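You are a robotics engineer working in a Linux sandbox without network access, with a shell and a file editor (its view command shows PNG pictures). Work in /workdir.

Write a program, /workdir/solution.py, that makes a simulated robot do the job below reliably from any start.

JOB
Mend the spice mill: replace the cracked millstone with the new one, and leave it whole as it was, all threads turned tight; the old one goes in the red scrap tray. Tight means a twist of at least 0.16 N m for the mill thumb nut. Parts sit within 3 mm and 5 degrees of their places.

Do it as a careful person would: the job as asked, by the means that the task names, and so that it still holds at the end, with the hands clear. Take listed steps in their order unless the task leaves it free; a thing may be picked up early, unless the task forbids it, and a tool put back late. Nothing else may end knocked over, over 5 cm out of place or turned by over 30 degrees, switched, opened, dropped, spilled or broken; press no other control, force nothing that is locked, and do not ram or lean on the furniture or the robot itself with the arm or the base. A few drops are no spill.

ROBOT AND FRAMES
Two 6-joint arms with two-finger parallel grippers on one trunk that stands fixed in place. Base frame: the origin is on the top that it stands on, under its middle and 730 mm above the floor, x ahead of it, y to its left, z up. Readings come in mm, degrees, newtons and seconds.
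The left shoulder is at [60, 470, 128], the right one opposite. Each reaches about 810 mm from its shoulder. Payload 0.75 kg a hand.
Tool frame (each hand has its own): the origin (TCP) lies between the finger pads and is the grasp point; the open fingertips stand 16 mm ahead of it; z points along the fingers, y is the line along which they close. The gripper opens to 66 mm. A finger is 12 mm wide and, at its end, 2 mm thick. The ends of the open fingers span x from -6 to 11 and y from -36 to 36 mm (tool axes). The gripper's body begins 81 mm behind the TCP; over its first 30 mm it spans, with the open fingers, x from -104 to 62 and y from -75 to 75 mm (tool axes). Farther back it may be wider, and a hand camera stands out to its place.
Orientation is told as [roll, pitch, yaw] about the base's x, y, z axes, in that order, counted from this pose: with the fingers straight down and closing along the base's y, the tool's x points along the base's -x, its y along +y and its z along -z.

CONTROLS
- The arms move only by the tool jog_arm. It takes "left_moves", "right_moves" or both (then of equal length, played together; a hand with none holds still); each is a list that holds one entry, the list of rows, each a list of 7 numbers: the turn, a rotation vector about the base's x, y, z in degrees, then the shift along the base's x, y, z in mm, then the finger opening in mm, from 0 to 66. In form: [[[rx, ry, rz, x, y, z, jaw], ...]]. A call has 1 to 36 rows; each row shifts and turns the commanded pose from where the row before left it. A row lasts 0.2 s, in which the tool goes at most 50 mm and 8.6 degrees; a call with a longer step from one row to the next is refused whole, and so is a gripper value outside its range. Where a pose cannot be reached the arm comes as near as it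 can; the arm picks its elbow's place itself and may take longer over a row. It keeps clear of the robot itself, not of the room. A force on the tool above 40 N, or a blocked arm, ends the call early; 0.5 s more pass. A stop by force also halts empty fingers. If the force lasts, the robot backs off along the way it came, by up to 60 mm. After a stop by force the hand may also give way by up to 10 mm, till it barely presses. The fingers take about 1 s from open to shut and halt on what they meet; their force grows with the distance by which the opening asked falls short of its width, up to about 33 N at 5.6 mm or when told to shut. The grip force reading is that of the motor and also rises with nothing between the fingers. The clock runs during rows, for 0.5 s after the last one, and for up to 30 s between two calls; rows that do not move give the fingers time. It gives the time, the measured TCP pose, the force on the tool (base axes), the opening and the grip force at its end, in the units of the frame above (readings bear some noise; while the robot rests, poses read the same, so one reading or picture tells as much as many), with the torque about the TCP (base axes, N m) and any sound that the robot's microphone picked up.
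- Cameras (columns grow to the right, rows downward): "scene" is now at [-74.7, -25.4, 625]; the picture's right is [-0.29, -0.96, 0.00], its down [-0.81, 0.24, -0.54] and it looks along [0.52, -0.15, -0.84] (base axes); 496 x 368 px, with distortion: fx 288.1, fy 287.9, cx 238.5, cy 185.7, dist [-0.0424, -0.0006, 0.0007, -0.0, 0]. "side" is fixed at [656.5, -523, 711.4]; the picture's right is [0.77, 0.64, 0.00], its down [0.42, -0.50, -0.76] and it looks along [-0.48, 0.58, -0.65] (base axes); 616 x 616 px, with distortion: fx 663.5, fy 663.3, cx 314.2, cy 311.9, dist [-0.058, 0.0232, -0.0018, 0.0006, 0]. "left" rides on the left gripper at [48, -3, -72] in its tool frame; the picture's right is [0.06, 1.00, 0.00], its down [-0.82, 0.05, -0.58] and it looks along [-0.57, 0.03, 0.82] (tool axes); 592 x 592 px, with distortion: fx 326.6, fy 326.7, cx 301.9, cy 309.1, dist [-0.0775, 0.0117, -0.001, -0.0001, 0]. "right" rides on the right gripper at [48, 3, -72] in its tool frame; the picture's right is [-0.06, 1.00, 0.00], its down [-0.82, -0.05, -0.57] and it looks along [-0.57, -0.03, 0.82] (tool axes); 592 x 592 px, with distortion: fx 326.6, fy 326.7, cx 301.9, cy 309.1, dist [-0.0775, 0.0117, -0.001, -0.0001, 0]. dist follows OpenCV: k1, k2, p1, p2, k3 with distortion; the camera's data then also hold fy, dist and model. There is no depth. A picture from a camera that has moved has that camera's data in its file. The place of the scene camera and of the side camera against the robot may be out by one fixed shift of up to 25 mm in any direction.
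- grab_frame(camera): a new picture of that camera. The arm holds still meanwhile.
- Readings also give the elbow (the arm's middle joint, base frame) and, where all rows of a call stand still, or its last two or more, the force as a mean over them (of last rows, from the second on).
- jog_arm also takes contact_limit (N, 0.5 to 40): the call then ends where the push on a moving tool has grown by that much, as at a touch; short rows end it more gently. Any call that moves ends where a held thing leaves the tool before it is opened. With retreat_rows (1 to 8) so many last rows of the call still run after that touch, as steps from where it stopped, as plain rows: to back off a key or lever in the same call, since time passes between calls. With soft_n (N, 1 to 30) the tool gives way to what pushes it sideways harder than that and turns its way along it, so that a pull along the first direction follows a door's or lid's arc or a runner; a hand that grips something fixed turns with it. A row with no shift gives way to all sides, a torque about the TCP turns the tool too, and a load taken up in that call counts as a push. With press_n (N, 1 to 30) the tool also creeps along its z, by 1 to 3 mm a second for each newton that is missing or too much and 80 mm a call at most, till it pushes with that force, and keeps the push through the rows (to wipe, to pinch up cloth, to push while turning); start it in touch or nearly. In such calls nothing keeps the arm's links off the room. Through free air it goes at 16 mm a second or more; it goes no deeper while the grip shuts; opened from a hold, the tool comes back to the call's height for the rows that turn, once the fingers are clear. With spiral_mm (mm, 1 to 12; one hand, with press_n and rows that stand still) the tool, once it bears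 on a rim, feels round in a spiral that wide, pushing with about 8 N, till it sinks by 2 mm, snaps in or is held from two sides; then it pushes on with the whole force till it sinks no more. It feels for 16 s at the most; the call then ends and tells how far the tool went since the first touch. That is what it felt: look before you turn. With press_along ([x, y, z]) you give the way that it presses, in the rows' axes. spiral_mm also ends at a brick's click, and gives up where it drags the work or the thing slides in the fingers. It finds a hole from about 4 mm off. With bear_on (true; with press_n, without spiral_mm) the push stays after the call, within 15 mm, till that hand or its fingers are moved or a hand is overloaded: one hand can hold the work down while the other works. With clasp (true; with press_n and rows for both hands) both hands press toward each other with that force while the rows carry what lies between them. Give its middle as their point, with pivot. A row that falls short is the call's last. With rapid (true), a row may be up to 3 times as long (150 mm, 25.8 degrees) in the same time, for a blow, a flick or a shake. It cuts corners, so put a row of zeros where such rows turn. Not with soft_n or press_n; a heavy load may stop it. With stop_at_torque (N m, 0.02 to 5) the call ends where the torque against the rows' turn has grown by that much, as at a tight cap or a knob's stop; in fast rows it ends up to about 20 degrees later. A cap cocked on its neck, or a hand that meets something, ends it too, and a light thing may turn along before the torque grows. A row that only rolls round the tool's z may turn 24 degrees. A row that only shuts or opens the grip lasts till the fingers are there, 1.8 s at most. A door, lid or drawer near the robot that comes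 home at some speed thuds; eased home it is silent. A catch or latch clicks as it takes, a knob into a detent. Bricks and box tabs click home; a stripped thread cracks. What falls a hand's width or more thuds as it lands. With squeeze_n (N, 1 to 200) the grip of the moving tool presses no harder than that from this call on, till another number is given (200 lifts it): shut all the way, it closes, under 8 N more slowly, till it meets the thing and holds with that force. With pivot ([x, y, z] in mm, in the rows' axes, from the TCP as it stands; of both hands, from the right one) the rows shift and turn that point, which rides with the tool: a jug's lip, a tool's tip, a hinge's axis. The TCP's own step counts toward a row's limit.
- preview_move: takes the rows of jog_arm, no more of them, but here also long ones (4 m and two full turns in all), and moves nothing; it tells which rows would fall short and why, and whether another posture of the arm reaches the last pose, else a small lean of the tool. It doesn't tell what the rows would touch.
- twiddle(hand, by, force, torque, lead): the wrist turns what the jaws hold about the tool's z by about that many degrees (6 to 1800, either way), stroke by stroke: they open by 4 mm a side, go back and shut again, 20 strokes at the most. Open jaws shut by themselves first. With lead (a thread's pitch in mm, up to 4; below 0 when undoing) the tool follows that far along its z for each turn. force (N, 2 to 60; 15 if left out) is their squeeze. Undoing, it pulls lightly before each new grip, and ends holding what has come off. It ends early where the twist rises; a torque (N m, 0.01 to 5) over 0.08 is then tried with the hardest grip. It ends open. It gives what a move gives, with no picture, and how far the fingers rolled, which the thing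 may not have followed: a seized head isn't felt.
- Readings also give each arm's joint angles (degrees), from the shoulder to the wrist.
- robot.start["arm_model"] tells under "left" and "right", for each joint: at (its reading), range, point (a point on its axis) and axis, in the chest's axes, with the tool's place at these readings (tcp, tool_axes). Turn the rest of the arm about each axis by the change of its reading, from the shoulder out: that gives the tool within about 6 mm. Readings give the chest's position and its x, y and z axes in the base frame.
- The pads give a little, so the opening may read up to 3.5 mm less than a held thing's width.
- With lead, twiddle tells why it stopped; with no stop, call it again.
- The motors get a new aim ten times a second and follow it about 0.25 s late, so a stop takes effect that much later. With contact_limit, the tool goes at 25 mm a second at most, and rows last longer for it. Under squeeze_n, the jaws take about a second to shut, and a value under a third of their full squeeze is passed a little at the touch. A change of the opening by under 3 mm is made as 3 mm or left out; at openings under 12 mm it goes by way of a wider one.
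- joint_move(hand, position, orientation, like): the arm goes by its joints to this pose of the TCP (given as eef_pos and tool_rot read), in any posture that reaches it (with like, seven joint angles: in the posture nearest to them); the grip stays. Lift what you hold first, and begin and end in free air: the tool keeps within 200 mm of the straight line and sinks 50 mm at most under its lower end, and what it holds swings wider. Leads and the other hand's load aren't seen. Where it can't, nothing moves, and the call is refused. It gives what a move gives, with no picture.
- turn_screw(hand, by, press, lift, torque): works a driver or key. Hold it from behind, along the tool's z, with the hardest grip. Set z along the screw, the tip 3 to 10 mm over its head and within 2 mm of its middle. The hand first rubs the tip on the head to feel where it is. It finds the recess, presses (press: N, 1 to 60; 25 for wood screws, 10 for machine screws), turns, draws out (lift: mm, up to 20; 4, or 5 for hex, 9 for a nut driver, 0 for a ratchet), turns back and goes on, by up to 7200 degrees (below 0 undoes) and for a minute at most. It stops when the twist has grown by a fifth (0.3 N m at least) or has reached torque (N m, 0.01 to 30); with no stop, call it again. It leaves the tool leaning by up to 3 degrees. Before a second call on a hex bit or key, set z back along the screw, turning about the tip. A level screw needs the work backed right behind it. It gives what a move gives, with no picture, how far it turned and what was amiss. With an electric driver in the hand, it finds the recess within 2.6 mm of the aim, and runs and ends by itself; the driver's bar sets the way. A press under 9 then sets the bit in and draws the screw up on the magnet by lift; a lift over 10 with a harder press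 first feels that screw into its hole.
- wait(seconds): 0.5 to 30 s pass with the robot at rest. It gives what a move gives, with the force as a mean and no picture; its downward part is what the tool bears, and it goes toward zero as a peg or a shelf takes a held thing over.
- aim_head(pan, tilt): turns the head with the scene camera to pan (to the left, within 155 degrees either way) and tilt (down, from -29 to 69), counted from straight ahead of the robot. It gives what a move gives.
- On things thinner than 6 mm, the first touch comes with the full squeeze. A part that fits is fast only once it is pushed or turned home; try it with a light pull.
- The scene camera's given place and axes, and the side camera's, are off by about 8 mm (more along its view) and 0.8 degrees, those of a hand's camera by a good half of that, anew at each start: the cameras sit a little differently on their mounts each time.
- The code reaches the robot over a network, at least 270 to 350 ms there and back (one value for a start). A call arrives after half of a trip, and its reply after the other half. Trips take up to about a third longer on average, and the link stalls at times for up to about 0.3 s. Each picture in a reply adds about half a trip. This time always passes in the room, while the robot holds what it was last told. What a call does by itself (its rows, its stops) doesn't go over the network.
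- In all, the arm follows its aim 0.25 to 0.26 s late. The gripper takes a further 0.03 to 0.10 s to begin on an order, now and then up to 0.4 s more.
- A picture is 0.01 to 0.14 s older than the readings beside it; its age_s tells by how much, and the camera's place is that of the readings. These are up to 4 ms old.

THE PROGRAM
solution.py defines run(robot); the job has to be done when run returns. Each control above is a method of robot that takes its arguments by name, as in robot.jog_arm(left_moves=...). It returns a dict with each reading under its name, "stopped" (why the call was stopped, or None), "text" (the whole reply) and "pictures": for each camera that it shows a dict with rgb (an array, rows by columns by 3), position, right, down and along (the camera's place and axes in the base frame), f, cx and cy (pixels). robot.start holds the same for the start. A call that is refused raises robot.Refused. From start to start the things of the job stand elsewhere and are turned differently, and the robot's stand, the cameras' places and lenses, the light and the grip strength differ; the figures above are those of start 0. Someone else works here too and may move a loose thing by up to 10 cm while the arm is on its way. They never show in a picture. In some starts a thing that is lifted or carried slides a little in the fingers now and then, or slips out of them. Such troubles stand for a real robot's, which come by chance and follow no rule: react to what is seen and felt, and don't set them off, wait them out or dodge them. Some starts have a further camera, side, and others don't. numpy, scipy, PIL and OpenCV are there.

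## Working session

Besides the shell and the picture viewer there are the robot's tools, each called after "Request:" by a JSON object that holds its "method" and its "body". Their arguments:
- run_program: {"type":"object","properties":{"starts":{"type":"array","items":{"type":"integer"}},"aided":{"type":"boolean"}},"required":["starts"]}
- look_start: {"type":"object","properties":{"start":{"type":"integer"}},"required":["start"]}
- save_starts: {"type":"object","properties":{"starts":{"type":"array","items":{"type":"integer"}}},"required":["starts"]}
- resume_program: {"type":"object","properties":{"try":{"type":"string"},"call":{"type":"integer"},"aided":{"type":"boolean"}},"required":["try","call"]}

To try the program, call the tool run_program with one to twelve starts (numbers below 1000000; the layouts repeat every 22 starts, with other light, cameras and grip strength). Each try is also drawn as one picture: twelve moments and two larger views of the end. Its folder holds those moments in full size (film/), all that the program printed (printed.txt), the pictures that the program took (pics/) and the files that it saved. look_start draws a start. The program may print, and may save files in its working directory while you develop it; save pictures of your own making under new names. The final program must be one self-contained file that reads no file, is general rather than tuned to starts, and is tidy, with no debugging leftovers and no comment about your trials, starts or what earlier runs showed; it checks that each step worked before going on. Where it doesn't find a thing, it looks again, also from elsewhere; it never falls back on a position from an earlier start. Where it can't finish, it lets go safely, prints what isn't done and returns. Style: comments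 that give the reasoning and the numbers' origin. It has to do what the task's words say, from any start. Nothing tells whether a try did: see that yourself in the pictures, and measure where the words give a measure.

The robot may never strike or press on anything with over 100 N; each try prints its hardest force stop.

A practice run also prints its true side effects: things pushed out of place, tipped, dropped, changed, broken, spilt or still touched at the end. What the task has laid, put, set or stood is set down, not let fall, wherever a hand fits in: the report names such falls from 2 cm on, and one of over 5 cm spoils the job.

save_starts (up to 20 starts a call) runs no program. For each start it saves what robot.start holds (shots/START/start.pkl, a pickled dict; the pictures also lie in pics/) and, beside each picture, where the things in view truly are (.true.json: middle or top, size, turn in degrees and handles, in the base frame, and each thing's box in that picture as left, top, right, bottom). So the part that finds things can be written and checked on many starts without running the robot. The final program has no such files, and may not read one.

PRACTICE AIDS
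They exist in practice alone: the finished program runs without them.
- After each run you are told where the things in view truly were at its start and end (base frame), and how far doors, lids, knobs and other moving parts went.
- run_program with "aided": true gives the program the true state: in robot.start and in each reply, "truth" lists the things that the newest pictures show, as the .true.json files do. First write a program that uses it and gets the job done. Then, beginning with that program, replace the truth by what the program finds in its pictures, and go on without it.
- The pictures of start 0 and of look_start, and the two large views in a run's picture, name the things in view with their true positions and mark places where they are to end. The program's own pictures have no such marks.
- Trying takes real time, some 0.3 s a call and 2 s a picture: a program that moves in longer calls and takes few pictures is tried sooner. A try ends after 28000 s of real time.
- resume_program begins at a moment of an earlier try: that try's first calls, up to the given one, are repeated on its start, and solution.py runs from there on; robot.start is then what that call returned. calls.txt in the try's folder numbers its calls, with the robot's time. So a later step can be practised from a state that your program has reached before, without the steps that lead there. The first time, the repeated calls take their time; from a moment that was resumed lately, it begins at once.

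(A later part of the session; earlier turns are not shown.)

View /workdir/tmp/m.png

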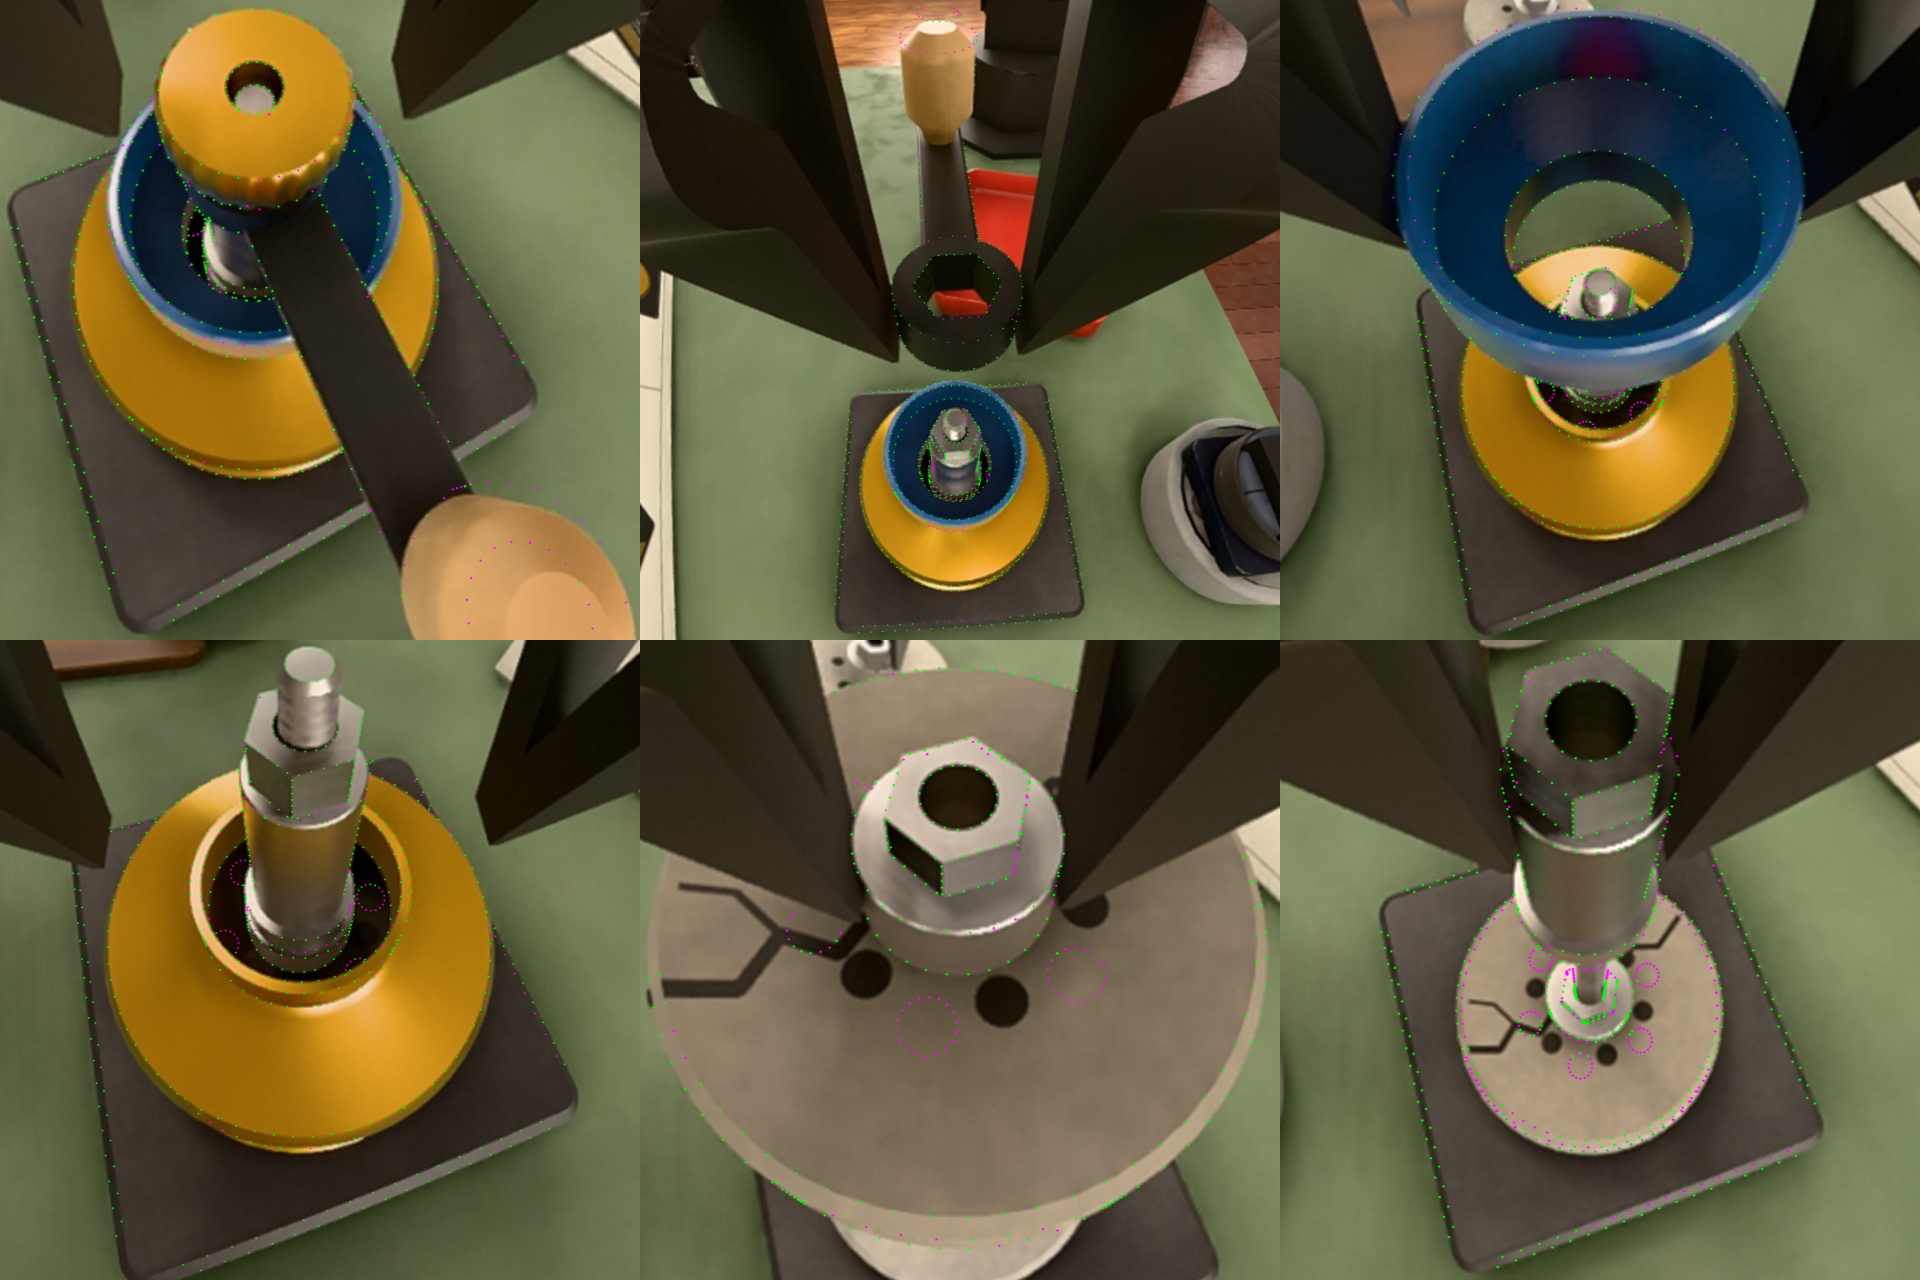

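```bash
cd /workdir; ls; ls src tmp; wc -l src/*.py; cat src/a_geom.py src/b_shape.py src/c_parts.py
```

```text
pics
runs
shots
solution.py
src
start0
tmp
src:
a_geom.py
b_shape.py
c_parts.py
d_view.py
e_hand.py

tmp:
ba.out
ba.py
ba2.py
ba3.py
base.py
cal1.pkl
cal1.py
cal2.py
ctl0.py
dev.py
e1.py
e2.py
e3.py
e4.py
e5.py
fing.py
geo1.py
harness.py
ident.py
ident2.py
ident3.py
kin0.py
m.png
m1.png
m2.png
mk.py
mont.py
o.sh
p1.py
p2.py
p3.py
pcommon.py
scenes.png
sides.png
t1.py
t2.py
t3.py
t4.py
th.pkl
tile.py
views.pkl
vis0.py
   88 src/a_geom.py
  139 src/b_shape.py
   16 src/c_parts.py
  178 src/d_view.py
  242 src/e_hand.py
  663 total
import cv2
import numpy as np
from scipy.optimize import lsq_linear
from scipy.spatial.transform import Rotation

# --------------------------------------------------------------------------
# Geometry.  Millimetres and degrees throughout; a pose is a 4 x 4 matrix.
# --------------------------------------------------------------------------

UP = np.array([0.0, 0.0, 1.0])
FINGERS_DOWN = np.diag([-1.0, 1.0, -1.0])   # the tool at roll = pitch = yaw = 0


class Trouble(Exception):
    """A step did not work out."""


def turn(vector):
    """Rotation matrix of a rotation vector."""
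    return cv2.Rodrigues(np.radians(np.asarray(vector, float)))[0]


def turn_vector(matrix):
    return Rotation.from_matrix(matrix[:3, :3]).as_rotvec(degrees=True)


def pose(place=(0, 0, 0), rotation=None):
    matrix = np.eye(4)
    matrix[:3, 3] = place
    if rotation is not None:
        matrix[:3, :3] = rotation
    return matrix


def upright(place, yaw=0.0):
    return pose(place, turn([0, 0, yaw]))


def raised(matrix, height):
    """The pose moved up along the base's z."""
    return pose(height * UP) @ matrix


def inverse(matrix):
    back = matrix[:3, :3].T
    return pose(-back @ matrix[:3, 3], back)


def carry(matrix, points):
    return np.asarray(points, float) @ matrix[:3, :3].T + matrix[:3, 3]


def nudged(matrix, change, pivot):
    """The pose turned by change[3:] about a pivot, then shifted by change[:3]."""
    rotation = turn(change[3:])
    return pose(pivot - rotation @ pivot + change[:3], rotation) @ matrix


def squared(matrix):
    """The nearest true rotation to a matrix of rounded numbers."""
    left, _, right = np.linalg.svd(matrix)
    return left @ right


def bearing(vector):
    return np.degrees(np.arctan2(vector[1], vector[0]))


def heading(angle):
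    return np.array([np.cos(np.radians(angle)), np.sin(np.radians(angle)), 0.0])


def yaw_of(matrix):
    return bearing(matrix[:3, 0])


def tilt_of(matrix):
    return np.degrees(np.arccos(np.clip(matrix[2, 2], -1, 1)))


def wrap(angle, period=360.0):
    return (angle + period / 2) % period - period / 2


def length(vectors):
    return np.linalg.norm(vectors, axis=-1)


# --------------------------------------------------------------------------
# Shapes: where a part is solid, and which edges it shows to a camera.
# --------------------------------------------------------------------------

SKIN = 0.35   # solids are shrunk by this much so that they don't hide their own edges


def line(start, end, spacing=2.5):
    """Points and tangents along a straight edge."""
    start, end = np.array(start, float), np.array(end, float)
    count = max(3, int(length(end - start) / spacing))
    share = (np.arange(count) + 0.5) / count
    return (start + share[:, None] * (end - start),
            np.tile((end - start) / length(end - start), (count, 1)))


def ring(radius, z, centre=(0, 0)):
    count = int(14 + 1.3 * radius)
    angle = np.arange(count) * 2 * np.pi / count
    cos, sin = np.cos(angle), np.sin(angle)
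    return (np.column_stack([centre[0] + radius * cos, centre[1] + radius * sin, np.full(count, z)]),
            np.column_stack([-sin, cos, 0 * angle]))


class Lathe:
    """A turned body.  Its profile is a loop of (radius, z, marks): 'r' marks a
    corner that shows as a ring, 'w' an outer wall from there to the next corner."""

    def __init__(self, profile, centre=(0.0, 0.0)):
        self.profile, self.centre = profile, np.array(centre, float)
        corners = np.array([corner[:2] for corner in profile], float)
        self.low = corners[:, 1].min() - 1
        cells = (corners - [0, self.low]) * 8
        grid = np.zeros((int(cells[:, 1].max()) + 9, int(cells[:, 0].max()) + 9), np.uint8)
        cv2.fillPoly(grid, [np.round(cells).astype(np.int32)], 1)
        self.grid = cv2.distanceTransform(grid, cv2.DIST_L2, 3) > 8 * SKIN + 1

    def solid(self, points):
        radius = np.hypot(points[..., 0] - self.centre[0], points[..., 1] - self.centre[1])
        column = np.minimum(radius * 8, self.grid.shape[1] - 1).astype(int)
        row = np.clip((points[..., 2] - self.low) * 8, 0, self.grid.shape[0] - 1).astype(int)
        return self.grid[row, column]

    def edges(self, eye):
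        found = []
        away = eye[:2] - self.centre
        for (r0, z0, marks), (r1, z1, _) in zip(self.profile, self.profile[1:] + self.profile[:1]):
            if 'r' in marks:
                found.append(ring(r0, z0, self.centre))
            if 'w' in marks:
                # A cone's outline is where the line of sight grazes it.
                cosine = (r0 + (r1 - r0) * (eye[2] - z0) / (z1 - z0)) / max(length(away), 1e-6)
                for sign in (1, -1) if abs(cosine) < 1 else ():
                    out = heading(bearing(away) + sign * np.degrees(np.arccos(cosine)))[:2]
                    found.append(line([*(self.centre + r0 * out), z0], [*(self.centre + r1 * out), z1]))
        return found


class Prism:
    """An upright prism on a convex outline (corners counter-clockwise).  Corners
    that are rounded on the real part are left out of the edges by 'trim'."""

    def __init__(self, corners, z0, z1, levels, trim=0.0, spacing=2.5):
        self.corners, self.z0, self.z1 = np.array(corners, float), z0, z1
        ends = np.roll(self.corners, -1, 0)
        along = (ends - self.corners) / length(ends - self.corners)[:, None]
        self.normals = along[:, ::-1] * [1, -1]
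        self.offsets = (self.normals * self.corners).sum(1)
        self.lines = [line([*a, z], [*b, z], spacing) for z in levels
                      for a, b in zip(self.corners + trim * along, ends - trim * along)]
        if not trim:
            self.lines += [line([*corner, z0], [*corner, z1], spacing) for corner in self.corners]

    def solid(self, points):
        within = (points[..., 2] > self.z0 + SKIN) & (points[..., 2] < self.z1 - SKIN)
        within[within] = (points[within][:, :2] @ self.normals.T < self.offsets - SKIN).all(-1)
        return within

    def edges(self, eye):
        return self.lines


class Marks:
    """Edges with no body of their own: a hole's mouth, a printed spot."""

    def __init__(self, lines):
        self.lines = lines

    def solid(self, points):
        return np.zeros(points.shape[:-1], bool)

    def edges(self, eye):
        return self.lines


def polygon(sides, across_flats, first_flat=0.0):
    radius = across_flats / 2 / np.cos(np.pi / sides)
    return [radius * heading(first_flat + (k + 0.5) * 360 / sides)[:2] for k in range(sides)]


class Shape:
    """Bodies that move as one, each with its pose in the shape's frame."""

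    def __init__(self, bodies, height):
        self.bodies = [body if isinstance(body, tuple) else (body, np.eye(4)) for body in bodies]
        self.height = height

    def solid(self, points):
        return np.any([body.solid(carry(inverse(at), points)) for body, at in self.bodies], 0)

    def edges(self, eye):
        return [(carry(at, points), tangents @ at[:3, :3].T) for body, at in self.bodies
                for points, tangents in body.edges(carry(inverse(at), eye))]


class Fingers:
    """Both fingers in the tool frame.  The corners were triangulated from hand
    camera pictures at several openings: the tip, 16 mm ahead of the TCP, spans
    x = -1.5 to 8.4; the inner face recedes by 1 in 10 and the back by 4.4 in 10."""

    height = 0.0

    def __init__(self, opening):
        self.half = opening / 2

    def solid(self, points):
        x, y, back = points[..., 0], abs(points[..., 1]) - self.half, 16 - points[..., 2]
        bulge = np.clip(back - 38, 0, 12) * 1.2
        return ((back > -0.7) & (back < 75) & (y > 0.1 * back - 0.7) & (y < 2.2 + 0.46 * back + bulge)
                & (x > -2.3 - 0.37 * back) & (x < 9.2 + 0.2 * back + bulge))

    def edges(self, eye):
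        edges = [line([7.0, 0, 16], [0.0, 0, 16], 1.0),
                 line([-2.25, 0.11, 13.9], [-25.8, 6.7, -50], 3.0),
                 line([8.7, 2.08, 14.3], [16.45, 19.5, -25], 2.0)]
        return [((points + [0, self.half, 0]) * [1, sign, 1], tangents * [1, sign, 1])
                for sign in (1, -1) for points, tangents in edges]


BASE = Shape([Prism(polygon(4, 132), 0, 30.3, (0, 30.3), trim=10, spacing=6),
              Prism(polygon(4, 127), 30, 34.2, (34.2,), trim=10, spacing=6),
              Lathe([(0, 34, ''), (42, 34, 'w'), (42, 52, 'r'), (4, 52, 'w'), (4, 163, 'r'), (0, 163, '')])], 163)
HOOD = Shape([Lathe([(45, 0, ''), (49.6, 0, ''), (49.6, 2.5, 'r'), (47, 2.6, 'w'), (47, 44.7, 'rw'), (23.1, 55, 'rw'),
                     (23.1, 68, 'r'), (20.5, 68, 'r'), (20.5, 53, ''), (45, 42, '')])], 68)
HOPPER = Shape([Lathe([(18, 0, ''), (20, 0, 'rw'), (20, 10, ''), (23, 10, 'w'), (29, 18.6, 'w'), (29, 35.7, 'r'),
                       (26.6, 35.7, 'r'), (26.6, 19.5, ''), (18, 10, '')])], 36)
SLEEVE = Shape([Lathe([(4.5, 0, ''), (9.95, 0, 'w'), (9.95, 55.5, ''), (4.5, 55.5, '')])], 66)
CRANK = Shape([Lathe([(4.5, 0, ''), (12.5, 0, 'rw'), (12.5, 12, ''), (4.5, 12, '')]),
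               Prism([(8, -8), (70, -8), (70, 8), (8, 8)], 2, 10, (), trim=5),
               Lathe([(0, 10, ''), (11.5, 10, ''), (11.5, 38, ''), (0, 38, '')], (65, 0))], 12)
NUT = Shape([Lathe([(4.1, 0, ''), (11, 0, 'rw'), (11, 4, ''), (14.9, 4, 'w'), (14.9, 13.5, ''), (14.06, 15, 'r'),
                    (4.1, 15, 'r')])], 15)
WHOLE = Shape([BASE]+[(s, pose(z * UP)) for s, z in ((HOOD, 34), (HOPPER, 92), (SLEEVE, 85), (CRANK, 140.5), (NUT, 153))], 168)
```

```bash
cd /workdir; cat src/d_view.py
```

```text
# --------------------------------------------------------------------------
# Pictures, and fitting a shape's edges to them.
# --------------------------------------------------------------------------

class Fit:
    """A pose found in a picture.  'support' is the share of the edge points that
    should be in sight and do lie on an edge, 'spread' the covariance of the pose."""

    def __init__(self, at, support=0.0, count=0, score=0.0, spread=None):
        self.at, self.support, self.count, self.score, self.spread = at, support, count, score, spread


class View:
    """One picture with its camera.  'at' is the camera's pose (x right, y down,
    z ahead) and 'blinds' lists the (shape, pose) pairs that may hide things."""

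    def __init__(self, picture):
        self.rgb = np.ascontiguousarray(picture['rgb'][..., :3])
        self.size = np.array(self.rgb.shape[1::-1])
        self.focal = np.array([picture['f'], picture.get('fy', picture['f'])], float)
        self.middle = np.array([picture['cx'], picture['cy']], float)
        self.lens = np.array(picture.get('dist', np.zeros(5)), float)
        self.at = pose(picture['position'],
                       squared(np.column_stack([picture[axis] for axis in ('right', 'down', 'along')])))
        self.blinds = []
        # The square root gives edges in the shade a weight like that of lit ones.
        self.tone = cv2.GaussianBlur(16 * np.sqrt(self.rgb.astype(np.float32) + 4), (0, 0), 0.7)
        self.ridges = {}

    def project(self, points):
        local = (np.asarray(points, float) - self.at[:3, 3]) @ self.at[:3, :3]
        depth = np.maximum(local[..., 2], 1.0)
        x, y = local[..., 0] / depth, local[..., 1] / depth
        r2 = np.minimum(x * x + y * y, 3.0)
        k1, k2, p1, p2, k3 = self.lens
        gain = 1 + r2 * (k1 + r2 * (k2 + r2 * k3))
        return np.stack([x * gain + 2 * p1 * x * y + p2 * (r2 + 2 * x * x),
                         y * gain + 2 * p2 * x * y + p1 * (r2 + 2 * y * y)], -1) * self.focal + self.middle

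    def on_level(self, pixels, z):
        """Where the rays through these pixels meet the height z."""
        matrix = np.array([[self.focal[0], 0, self.middle[0]], [0, self.focal[1], self.middle[1]], [0, 0, 1]])
        flat = cv2.undistortPoints(np.asarray(pixels, float).reshape(-1, 1, 2), matrix, self.lens)[:, 0]
        rays = np.column_stack([flat, np.ones(len(flat))]) @ self.at[:3, :3].T
        return self.at[:3, 3] + rays * ((z - self.at[2, 3]) / np.minimum(rays[:, 2], -1e-3))[:, None]

    def holds(self, pixels, margin=0):
        return ((pixels >= margin) & (pixels <= self.size - 1 - margin)).all(-1)

    def in_sight(self, points, blinds):
        """Which points lie in the picture with no solid between them and the lens."""
        seen = self.holds(self.project(points), 5)
        towards = self.at[:3, 3] - points
        far = length(towards)
        # Fine steps near the point, where its own part hides it; coarser ones beyond.
        steps = np.cumsum(np.linspace(0.6, 3.4, 130))
        for shape, at in blinds:
            ids = np.flatnonzero(seen)
            share = np.minimum(steps / far[ids, None], 0.9)
            path = points[ids, None] + share[..., None] * towards[ids, None]
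            seen[ids] = ~shape.solid(carry(inverse(at), path)).any(1)
        return seen

    def outline(self, shape, at, blinds=()):
        """The shape's edge points in sight, in its own frame, with their tangents."""
        edges = shape.edges(carry(inverse(at), self.at[:3, 3]))
        points, tangents = (np.vstack(part) for part in zip(*edges))
        own = [] if isinstance(shape, Fingers) else [(shape, at)]
        seen = self.in_sight(carry(at, points), own + list(blinds) + self.blinds)
        return points[seen], tangents[seen]

    def across(self, points, tangents, at):
        """Pixels of edge points, and unit normals of the edges there."""
        pixels = self.project(carry(at, points))
        along = self.project(carry(at, points + 0.1 * tangents)) - pixels
        return pixels, along[:, ::-1] * [1, -1] / (length(along)[:, None] + 1e-9)

    def steps_across(self, pixels, normals, reach):
        """Offsets and weights of the four clearest colour steps along each normal."""
        offsets = np.arange(-reach - 1, reach + 1.01, 0.5)
        probes = pixels[:, None] + offsets[:, None] * normals[:, None]
        along = (normals[:, ::-1] * [1, -1])[:, None]
        profile = sum(cv2.remap(self.tone, (probes + k * along).astype(np.float32), None, cv2.INTER_LINEAR,
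                                borderMode=cv2.BORDER_REPLICATE) for k in (-1.5, -0.5, 0.5, 1.5)) / 4
        slope = length(profile[:, 2:] - profile[:, :-2])
        before, here, after = slope[:, :-2], slope[:, 1:-1], slope[:, 2:]
        peaks = np.where((here >= after) & (here > before), here, 0)
        exact = offsets[2:-2] + 0.25 * (before - after) / np.minimum(before - 2 * here + after, -1e-6)
        best = np.argsort(-peaks, 1)[:, :4]
        strength = np.take_along_axis(peaks, best, 1)
        # Grain stays under a slope of about 2.5 a pixel; from 14 on a step is beyond doubt.
        weight = np.sqrt(np.clip((strength - 2.5) / 11.5, 0, 1))
        return np.where(strength > 0, np.take_along_axis(exact, best, 1), 0), weight

    def ridge_maps(self, slack):
        """Edge strength for eight directions, each edge widened by 'slack' pixels."""
        if slack not in self.ridges:
            soft = cv2.GaussianBlur(self.tone, (0, 0), 1.0)
            dx, dy = cv2.Sobel(soft, -1, 1, 0) / 8, cv2.Sobel(soft, -1, 0, 1) / 8
            slopes = np.array([length(dx * np.float32(c) + dy * np.float32(s))
                               for c, s, _ in (heading(22.5 * k) for k in range(8))])
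            clear = np.sqrt(np.clip((slopes - 1.5) / 9, 0, 1)) * (slopes / (slopes.max(0) + 1e-6)) ** 8
            disc = cv2.getStructuringElement(cv2.MORPH_ELLIPSE, (2 * slack + 1,) * 2)
            self.ridges[slack] = np.array([cv2.blur(cv2.dilate(layer, disc), (slack + 1 | 1,) * 2)
                                           for layer in clear])
        return self.ridges[slack]

    def sweep(self, shape, guess, shifts, blinds=(), slack=2, keep=4):
        """Coarse search: the best few distinct poses among the guess's shifts."""
        points, tangents = self.outline(shape, guess, blinds)
        if len(points) < 10:
            return [(0.0, guess)]
        points, tangents = (part[::len(points) // 250 + 1] for part in (points, tangents))
        normals = self.across(points, tangents, guess)[1]
        layer = np.round(np.degrees(np.arctan2(normals[:, 1], normals[:, 0])) / 22.5).astype(int) % 8
        pixels = np.round(self.project(carry(guess, points) + shifts[:, None])).astype(int)
        inside = self.holds(pixels)
        pixels = np.clip(pixels, 0, self.size - 1)
        scores = (self.ridge_maps(slack)[layer, pixels[..., 1], pixels[..., 0]] * inside).mean(1)
        found = []
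        for _ in range(keep):
            best = scores.argmax()
            if scores[best] <= 0:
                break
            found.append((scores[best], pose(shifts[best]) @ guess))
            scores[abs(pixels[:, ::10] - pixels[best, ::10]).max(-1).mean(1) < 2 * slack + 1] = 0
        return found or [(0.0, guess)]

    def refine(self, shape, start, prior, doubt, blinds=(), reaches=(7, 4, 2.5)):
        """Pull the shape's edges onto the picture's.  'doubt' gives the standard
        deviations of the prior pose: three shifts, three turns about its middle."""
        at, stiffness = start, np.diag(1 / np.asarray(doubt, float) ** 2)
        middle = shape.height / 2 * UP
        for stage, reach in enumerate(reaches):
            if stage != 1:
                points, tangents = self.outline(shape, at, blinds)
            if len(points) < 10:
                return Fit(start)
            anchors, normals = self.across(points, tangents, at)
            offsets, weights = self.steps_across(anchors, normals, reach)
            rows = np.arange(len(points))
            for width in reach * np.array([0.6, 0.45, 0.33, 0.27]):
                world, pivot = carry(at, points), carry(at, middle)
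                pixels = self.project(world)
                gaps = offsets - ((pixels - anchors) * normals).sum(1)[:, None]
                belief = weights * np.exp(-0.5 * (gaps / width) ** 2)
                choice = belief.argmax(1)
                gap, belief = gaps[rows, choice], belief[rows, choice]
                moves = [np.broadcast_to(axis, world.shape) for axis in np.eye(3)]
                moves += [np.cross(np.radians(axis), world - pivot) for axis in np.eye(3)]
                slopes = np.column_stack([((self.project(world + 0.05 * move) - pixels) * normals).sum(1) / 0.05
                                          for move in moves])
                # Neighbouring points share their errors, so each counts as if good to 1.5 px.
                weighted = slopes.T * belief / 1.5 ** 2
                strayed = np.r_[pivot - carry(prior, middle), turn_vector(at @ inverse(prior))]
                firmness = weighted @ slopes + stiffness
                at = nudged(at, np.linalg.solve(firmness, weighted @ gap - stiffness @ strayed), pivot)
        support = np.mean((abs(gap) < 1.0) & (belief > 0.15))
        penalty = 0.5 * strayed @ stiffness @ strayed
        return Fit(at, support, len(points), (belief.sum() - penalty) / (len(points) + 10), np.linalg.inv(firmness))

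    def find(self, shape, prior, doubt, within=0.0, yaws=(0,), blinds=(), tries=3):
        """Search up to 'within' mm sideways and over some yaws, then refine."""
        starts = [(1.0, prior)]
        if within:
            # Steps of about three pixels, coarser (with wider edges) for a wide search.
            pixel = length(carry(prior, shape.height / 2 * UP) - self.at[:3, 3]) / self.focal[0]
            slack = int(np.clip(within / pixel / 25, 2, 5))
            ticks = np.arange(0, within + 1e-6, 1.4 * slack * pixel)
            ticks = np.r_[-ticks[:0:-1], ticks]
            shifts = np.array([(x, y, 0) for x in ticks for y in ticks])
            starts = [start for yaw in yaws for start in
                      self.sweep(shape, prior @ upright((0, 0, 0), yaw), shifts, blinds, slack, tries)]
            starts = sorted(starts, key=lambda start: -start[0])[:tries]
        return max((self.refine(shape, start, prior, doubt, blinds) for _, start in starts),
                   key=lambda fit: fit.score)
```

```bash
cd /workdir; cat src/e_hand.py
```

```text
# --------------------------------------------------------------------------
# Arms.  The joints truly stand some degrees off their readings, so each hand
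# learns these offsets, and its camera's seat, from its own pictures.
# --------------------------------------------------------------------------

OPEN = 66.0


def gap_between(start, end, point=(0, 0, 0)):
    """Shift of a point that rides with the pose, and the turn, from start to end."""
    return np.r_[carry(end, point) - carry(start, point), turn_vector(end[:3, :3] @ start[:3, :3].T)]


def eased(rows):
    """Shares of a move that starts and ends softly and at its fastest would take so many rows."""
    count = int(1.6 * rows) + 1
    return (1 - np.cos(np.pi * np.arange(1, count + 1) / count)) / 2


class Arm:
    """One arm's kinematics, from the robot's own model."""

    MOVING = [0, 1, 3, 4, 5, 6]   # waist, shoulder, elbow, forearm, wrist, roll

    def __init__(self, start, side):
        model = start['arm_model'][side]
        chest = pose(start['chest position'], squared(np.transpose(start['chest axes'])))
        self.zero, self.limits, points, axes = (np.array(model[key], float)[self.MOVING]
                                                for key in ('at', 'range', 'point', 'axis'))
        self.points = carry(chest, points)
        self.axes = axes @ chest[:3, :3].T / length(axes)[:, None]
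        self.tool = chest @ pose(model['tcp'], squared(np.transpose(model['tool_axes'])))
        self.shoulder = self.points[1]

    def forward(self, joints, point=(0, 0, 0)):
        """The tool's pose, and how a point of the tool moves with each joint."""
        at, points, axes = np.eye(4), [], []
        for place, axis, angle in zip(self.points, self.axes, joints - self.zero):
            points.append(carry(at, place))
            axes.append(at[:3, :3] @ axis)
            rotation = turn(axis * angle)
            at = at @ pose(place - rotation @ place, rotation)
        at = at @ self.tool
        return at, np.vstack([np.radians(np.cross(axes, carry(at, point) - points)).T, np.transpose(axes)])

    def solve(self, goal, joints):
        for _ in range(25):
            at, slopes = self.forward(joints)
            step = np.linalg.solve(slopes.T @ slopes + 1e-4 * np.eye(6), slopes.T @ gap_between(at, goal))
            joints = joints + step / max(1.0, abs(step).max() / 25)
            if abs(step).max() < 1e-3:
                break
        return joints

    def posture(self, goal):
        """The elbow-up posture for a pose with the fingers more or less down."""
        waist = bearing(carry(goal, [0, 0, -200]) - self.shoulder)   # the wrist is 200 mm behind the TCP
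        joints = self.solve(goal, np.array([waist, 15, 70, 0, 95, wrap(waist - bearing(-goal[:3, 0]))]))
        return np.r_[joints[:5], wrap(joints[5])]

    def leeway(self, goal):
        """Degrees left to the nearest joint limit; below zero where out of reach."""
        joints = self.posture(goal)
        if abs(gap_between(self.forward(joints)[0], goal)).max() > 0.5:
            return -90.0
        return min((joints - self.limits[:, 0]).min(), (self.limits[:, 1] - joints).min())


class Hand:
    """An arm with its gripper and camera.  Poses are true ones, as far as known.

    A Kalman filter holds six joint offsets, the camera's shift and turn on its
    mount, and the mill's x, y and yaw, the one landmark that every look shares."""

    # Twice the spread that the task states: degrees for the joints, then mm and degrees.
    DOUBT = np.array([1.0, 1.2, 1.2, 2.0, 3.0, 2.5, 4, 4, 4, 0.5, 0.5, 0.5, 40, 40, 20])
    # A joint that reverses stands still for about 1.4 times this much of its command.
    SLACK = np.array([0.2, 0.9, 0.6, 0, 0.5, 0])

    def __init__(self, robot, side):
        self.robot, self.side, self.arm = robot, side, Arm(robot.start, side)
        self.state, self.spread = np.zeros(15), np.diag(self.DOUBT ** 2)
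        self.joints = self.arm.zero
        self.note(robot.start)
        self.aim = self.seen_from = self.joints
        self.mount = inverse(self.arm.forward(self.joints)[0]) @ View(robot.start['pictures'][side]).at
        self.goal = self.at            # where the last move was to end
        self.jaw = OPEN                # the opening asked for
        self.load = None               # (shape, pose in the tool frame) of what is held
        self.course = np.zeros(6)      # the way each joint last ran

    def note(self, reply):
        self.reply = reply
        rotation = Rotation.from_euler('xyz', reply[self.side + '_tool_rot'], degrees=True).as_matrix()
        self.joints = self.arm.solve(pose(reply[self.side + '_eef_pos'], rotation @ FINGERS_DOWN),
                                     np.array(reply[self.side + '_joint angles'], float)[Arm.MOVING])
        self.width = reply[self.side + '_width']
        return reply

    def tool_for(self, state):
        return self.arm.forward(self.joints + state[:6])[0]

    def camera_for(self, state):
        return self.tool_for(state) @ nudged(self.mount, state[6:12], self.mount[:3, 3])

    @staticmethod
    def mill_for(state):
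        return upright([*state[12:14], 0], state[14])

    @property
    def at(self):
        return self.tool_for(self.state)

    @property
    def mill(self):
        return self.mill_for(self.state)

    def expect_mill(self, at):
        """Forget where the mill stood and start again from this guess."""
        self.state[12:] = *at[:2, 3], yaw_of(at)
        self.spread[12:, :] = self.spread[:, 12:] = 0
        self.spread[12:, 12:] = np.diag(self.DOUBT[12:] ** 2)

    def look(self):
        view = View(self.robot.grab_frame(camera=self.side)['pictures'][self.side])
        # The joints creep on a little after a move; the picture's pose is the newer reading.
        self.joints = self.arm.solve(view.at @ inverse(self.mount), self.joints)
        view.at = self.camera_for(self.state)
        view.blinds = [(Fingers(self.width + (2 if self.load else 0)), self.at)]
        return view

    def learn(self, view, shape, fit, expected, floor):
        """Update the filter with a fit whose pose should be expected(state).
        'floor' is the error of the fit that its spread does not show."""
        # The offsets change with posture: about 0.1 degree for each 10 of travel.
        travel = min(length((self.joints - self.seen_from)[:5]), 30)
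        self.spread[:6, :6] += np.eye(6) * (0.02 + 0.006 * travel) ** 2
        self.seen_from = self.joints
        seen, middle = inverse(view.at) @ fit.at, shape.height / 2 * UP

        def misfit(state):
            return gap_between(self.camera_for(state) @ seen, expected(state), middle)

        state = self.state
        for _ in range(3):
            miss = misfit(state)
            slopes = np.column_stack([(misfit(state + 0.01 * step) - miss) / 0.01 for step in np.eye(15)])
            gain = self.spread @ slopes.T @ np.linalg.inv(
                slopes @ self.spread @ slopes.T + fit.spread + np.diag(np.square(floor)))
            state = self.state - gain @ (miss + slopes @ (self.state - state))
        self.state, self.spread = state, (np.eye(15) - gain @ slopes) @ self.spread
        camera = self.camera_for(state)
        view.blinds = [(blind, camera @ inverse(view.at) @ at) for blind, at in view.blinds]
        view.at, fit.at = camera, camera @ seen

    def reset_aim(self):
        """Rows only tell steps; a move by joints gives the command a known value."""
        self.aim = self.joints
        self.note(self.robot.joint_move(hand=self.side, position=self.reply[self.side + '_eef_pos'],
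                                        orientation=self.reply[self.side + '_tool_rot'],
                                        like=self.reply[self.side + '_joint angles']))

    def play(self, aims, **options):
        """Command these postures, one a row, with the present opening."""
        aims = np.array([self.aim, *aims])
        for step in np.diff(aims, axis=0):
            self.course = np.where(abs(step) > 0.03, np.sign(step), self.course)
        poses = [self.arm.forward(aim)[0] for aim in aims]
        rows = [[*np.roll(gap_between(a, b), 3).tolist(), float(self.jaw)] for a, b in zip(poses, poses[1:])]
        self.aim = aims[-1]
        for first in range(0, len(rows), 36):
            self.note(self.robot.jog_arm(**{self.side + '_moves': [rows[first:first + 36]]}, **options))
            if self.reply['stopped']:
                self.aim = self.joints   # a stop sets the command to the measured pose
                break
        return self.reply['stopped']

    def above(self, goal):
        """The command that leaves the hand at the goal: it hangs 11 mm low at a
        reach of 470 mm, and that grows with the square of the reach."""
        return raised(goal, length((goal[:3, 3] - self.arm.shoulder)[:2]) ** 2 / 20000)

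    def go(self, goal, pace=35.0, **options):
        """A straight move, eased at both ends, of at most 'pace' mm a row."""
        self.goal, goal = goal, self.above(goal)
        first, last = self.aim + self.state[:6], self.arm.posture(goal)
        start = self.arm.forward(first)[0]
        sweep = max(length(gap_between(start, goal)[3:]), abs(last[5] - last[0] - first[5] + first[0]))
        aims = []
        for share in eased(max(length(goal[:3, 3] - start[:3, 3]) / pace, sweep / 7.5)):
            # The turn is blended by joints, so that the roll never passes its stop.
            joints = first + share * (last - first)
            place = start[:3, 3] + share * (goal[:3, 3] - start[:3, 3])
            aims.append(self.arm.solve(pose(place, self.arm.forward(joints)[0][:3, :3]), joints) - self.state[:6])
        return self.play(aims, **options)

    def roll(self, angle, pace=22.0, **options):
        """Turn the last joint alone; above zero is clockwise as seen from above."""
        return self.play([self.aim + [0, 0, 0, 0, 0, share * angle] for share in eased(abs(angle) / pace)], **options)

    def step(self, goal, point=(0, 0, 0), gain=0.5, reverse=False):
        """One fine step, which also makes up a share of the last one's error.  The
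        joints stick and slip by about 0.6 mm, so a gain near 1 would set them swinging.
        The four heavy joints keep on the way they last ran, unless they may reverse
        and have fallen well behind; then their slack is taken up at once."""
        at, slopes = self.arm.forward(self.joints + self.state[:6], point)
        lacking = np.linalg.solve(slopes, gap_between(at, goal, point))
        turning = reverse & (lacking * self.course < -0.4 * self.SLACK)
        course = np.where(turning, -self.course, self.course)
        wanted = gap_between(self.goal, goal, point) + gain * gap_between(at, self.goal, point)
        weights = 1 / np.array([0.25, 0.25, 0.5, 0.3, 0.3, 0.3])
        bound = course * self.SLACK
        change = lsq_linear(slopes * weights[:, None], wanted * weights,
                            (np.where(bound > 0, 0, -8), np.where(bound < 0, 0, 8))).x
        rows, self.goal = int(length(slopes[:3] @ change) / 4) + 1, goal
        return self.play([self.aim + bound * turning + change * (row + 1) / rows for row in range(rows)])

    def descend(self, goal, point=(0, 0, 0), stride=3.0, reverse=False):
        """Straight down in fine steps."""
        height = self.goal[2, 3] - goal[2, 3]
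        for left in np.linspace(height, 0, max(1, int(np.ceil(height / stride - 0.01))) + 1)[1:]:
            if self.step(raised(goal, left), point, reverse=reverse):
                return self.reply['stopped']

    def aside(self, goal, share):
        """The pose drawn back towards the shoulder and round the waist."""
        outwards = bearing(goal[:3, 3] - self.arm.shoulder)
        return pose(share * (0.8 * heading(outwards + 90) - heading(outwards))) @ goal

    def approach(self, goal, point=(0, 0, 0)):
        """Come to rest in free air at this pose, slantwise from above, so that
        all joints have taken up their slack and none has to come back."""
        self.go(self.aside(raised(goal, 48), 14))
        self.go(self.aside(raised(goal, 16), 4), pace=12)
        for height, share, gain in ((8, 1.5, 0.9), (3, 0.4, 0.6), (0, 0, 0.5)):
            self.step(self.aside(raised(goal, height), share), point, gain)

    def set_jaw(self, opening, **options):
        self.jaw = float(np.clip(opening, 0, OPEN))
        self.play([self.aim], **options)
```

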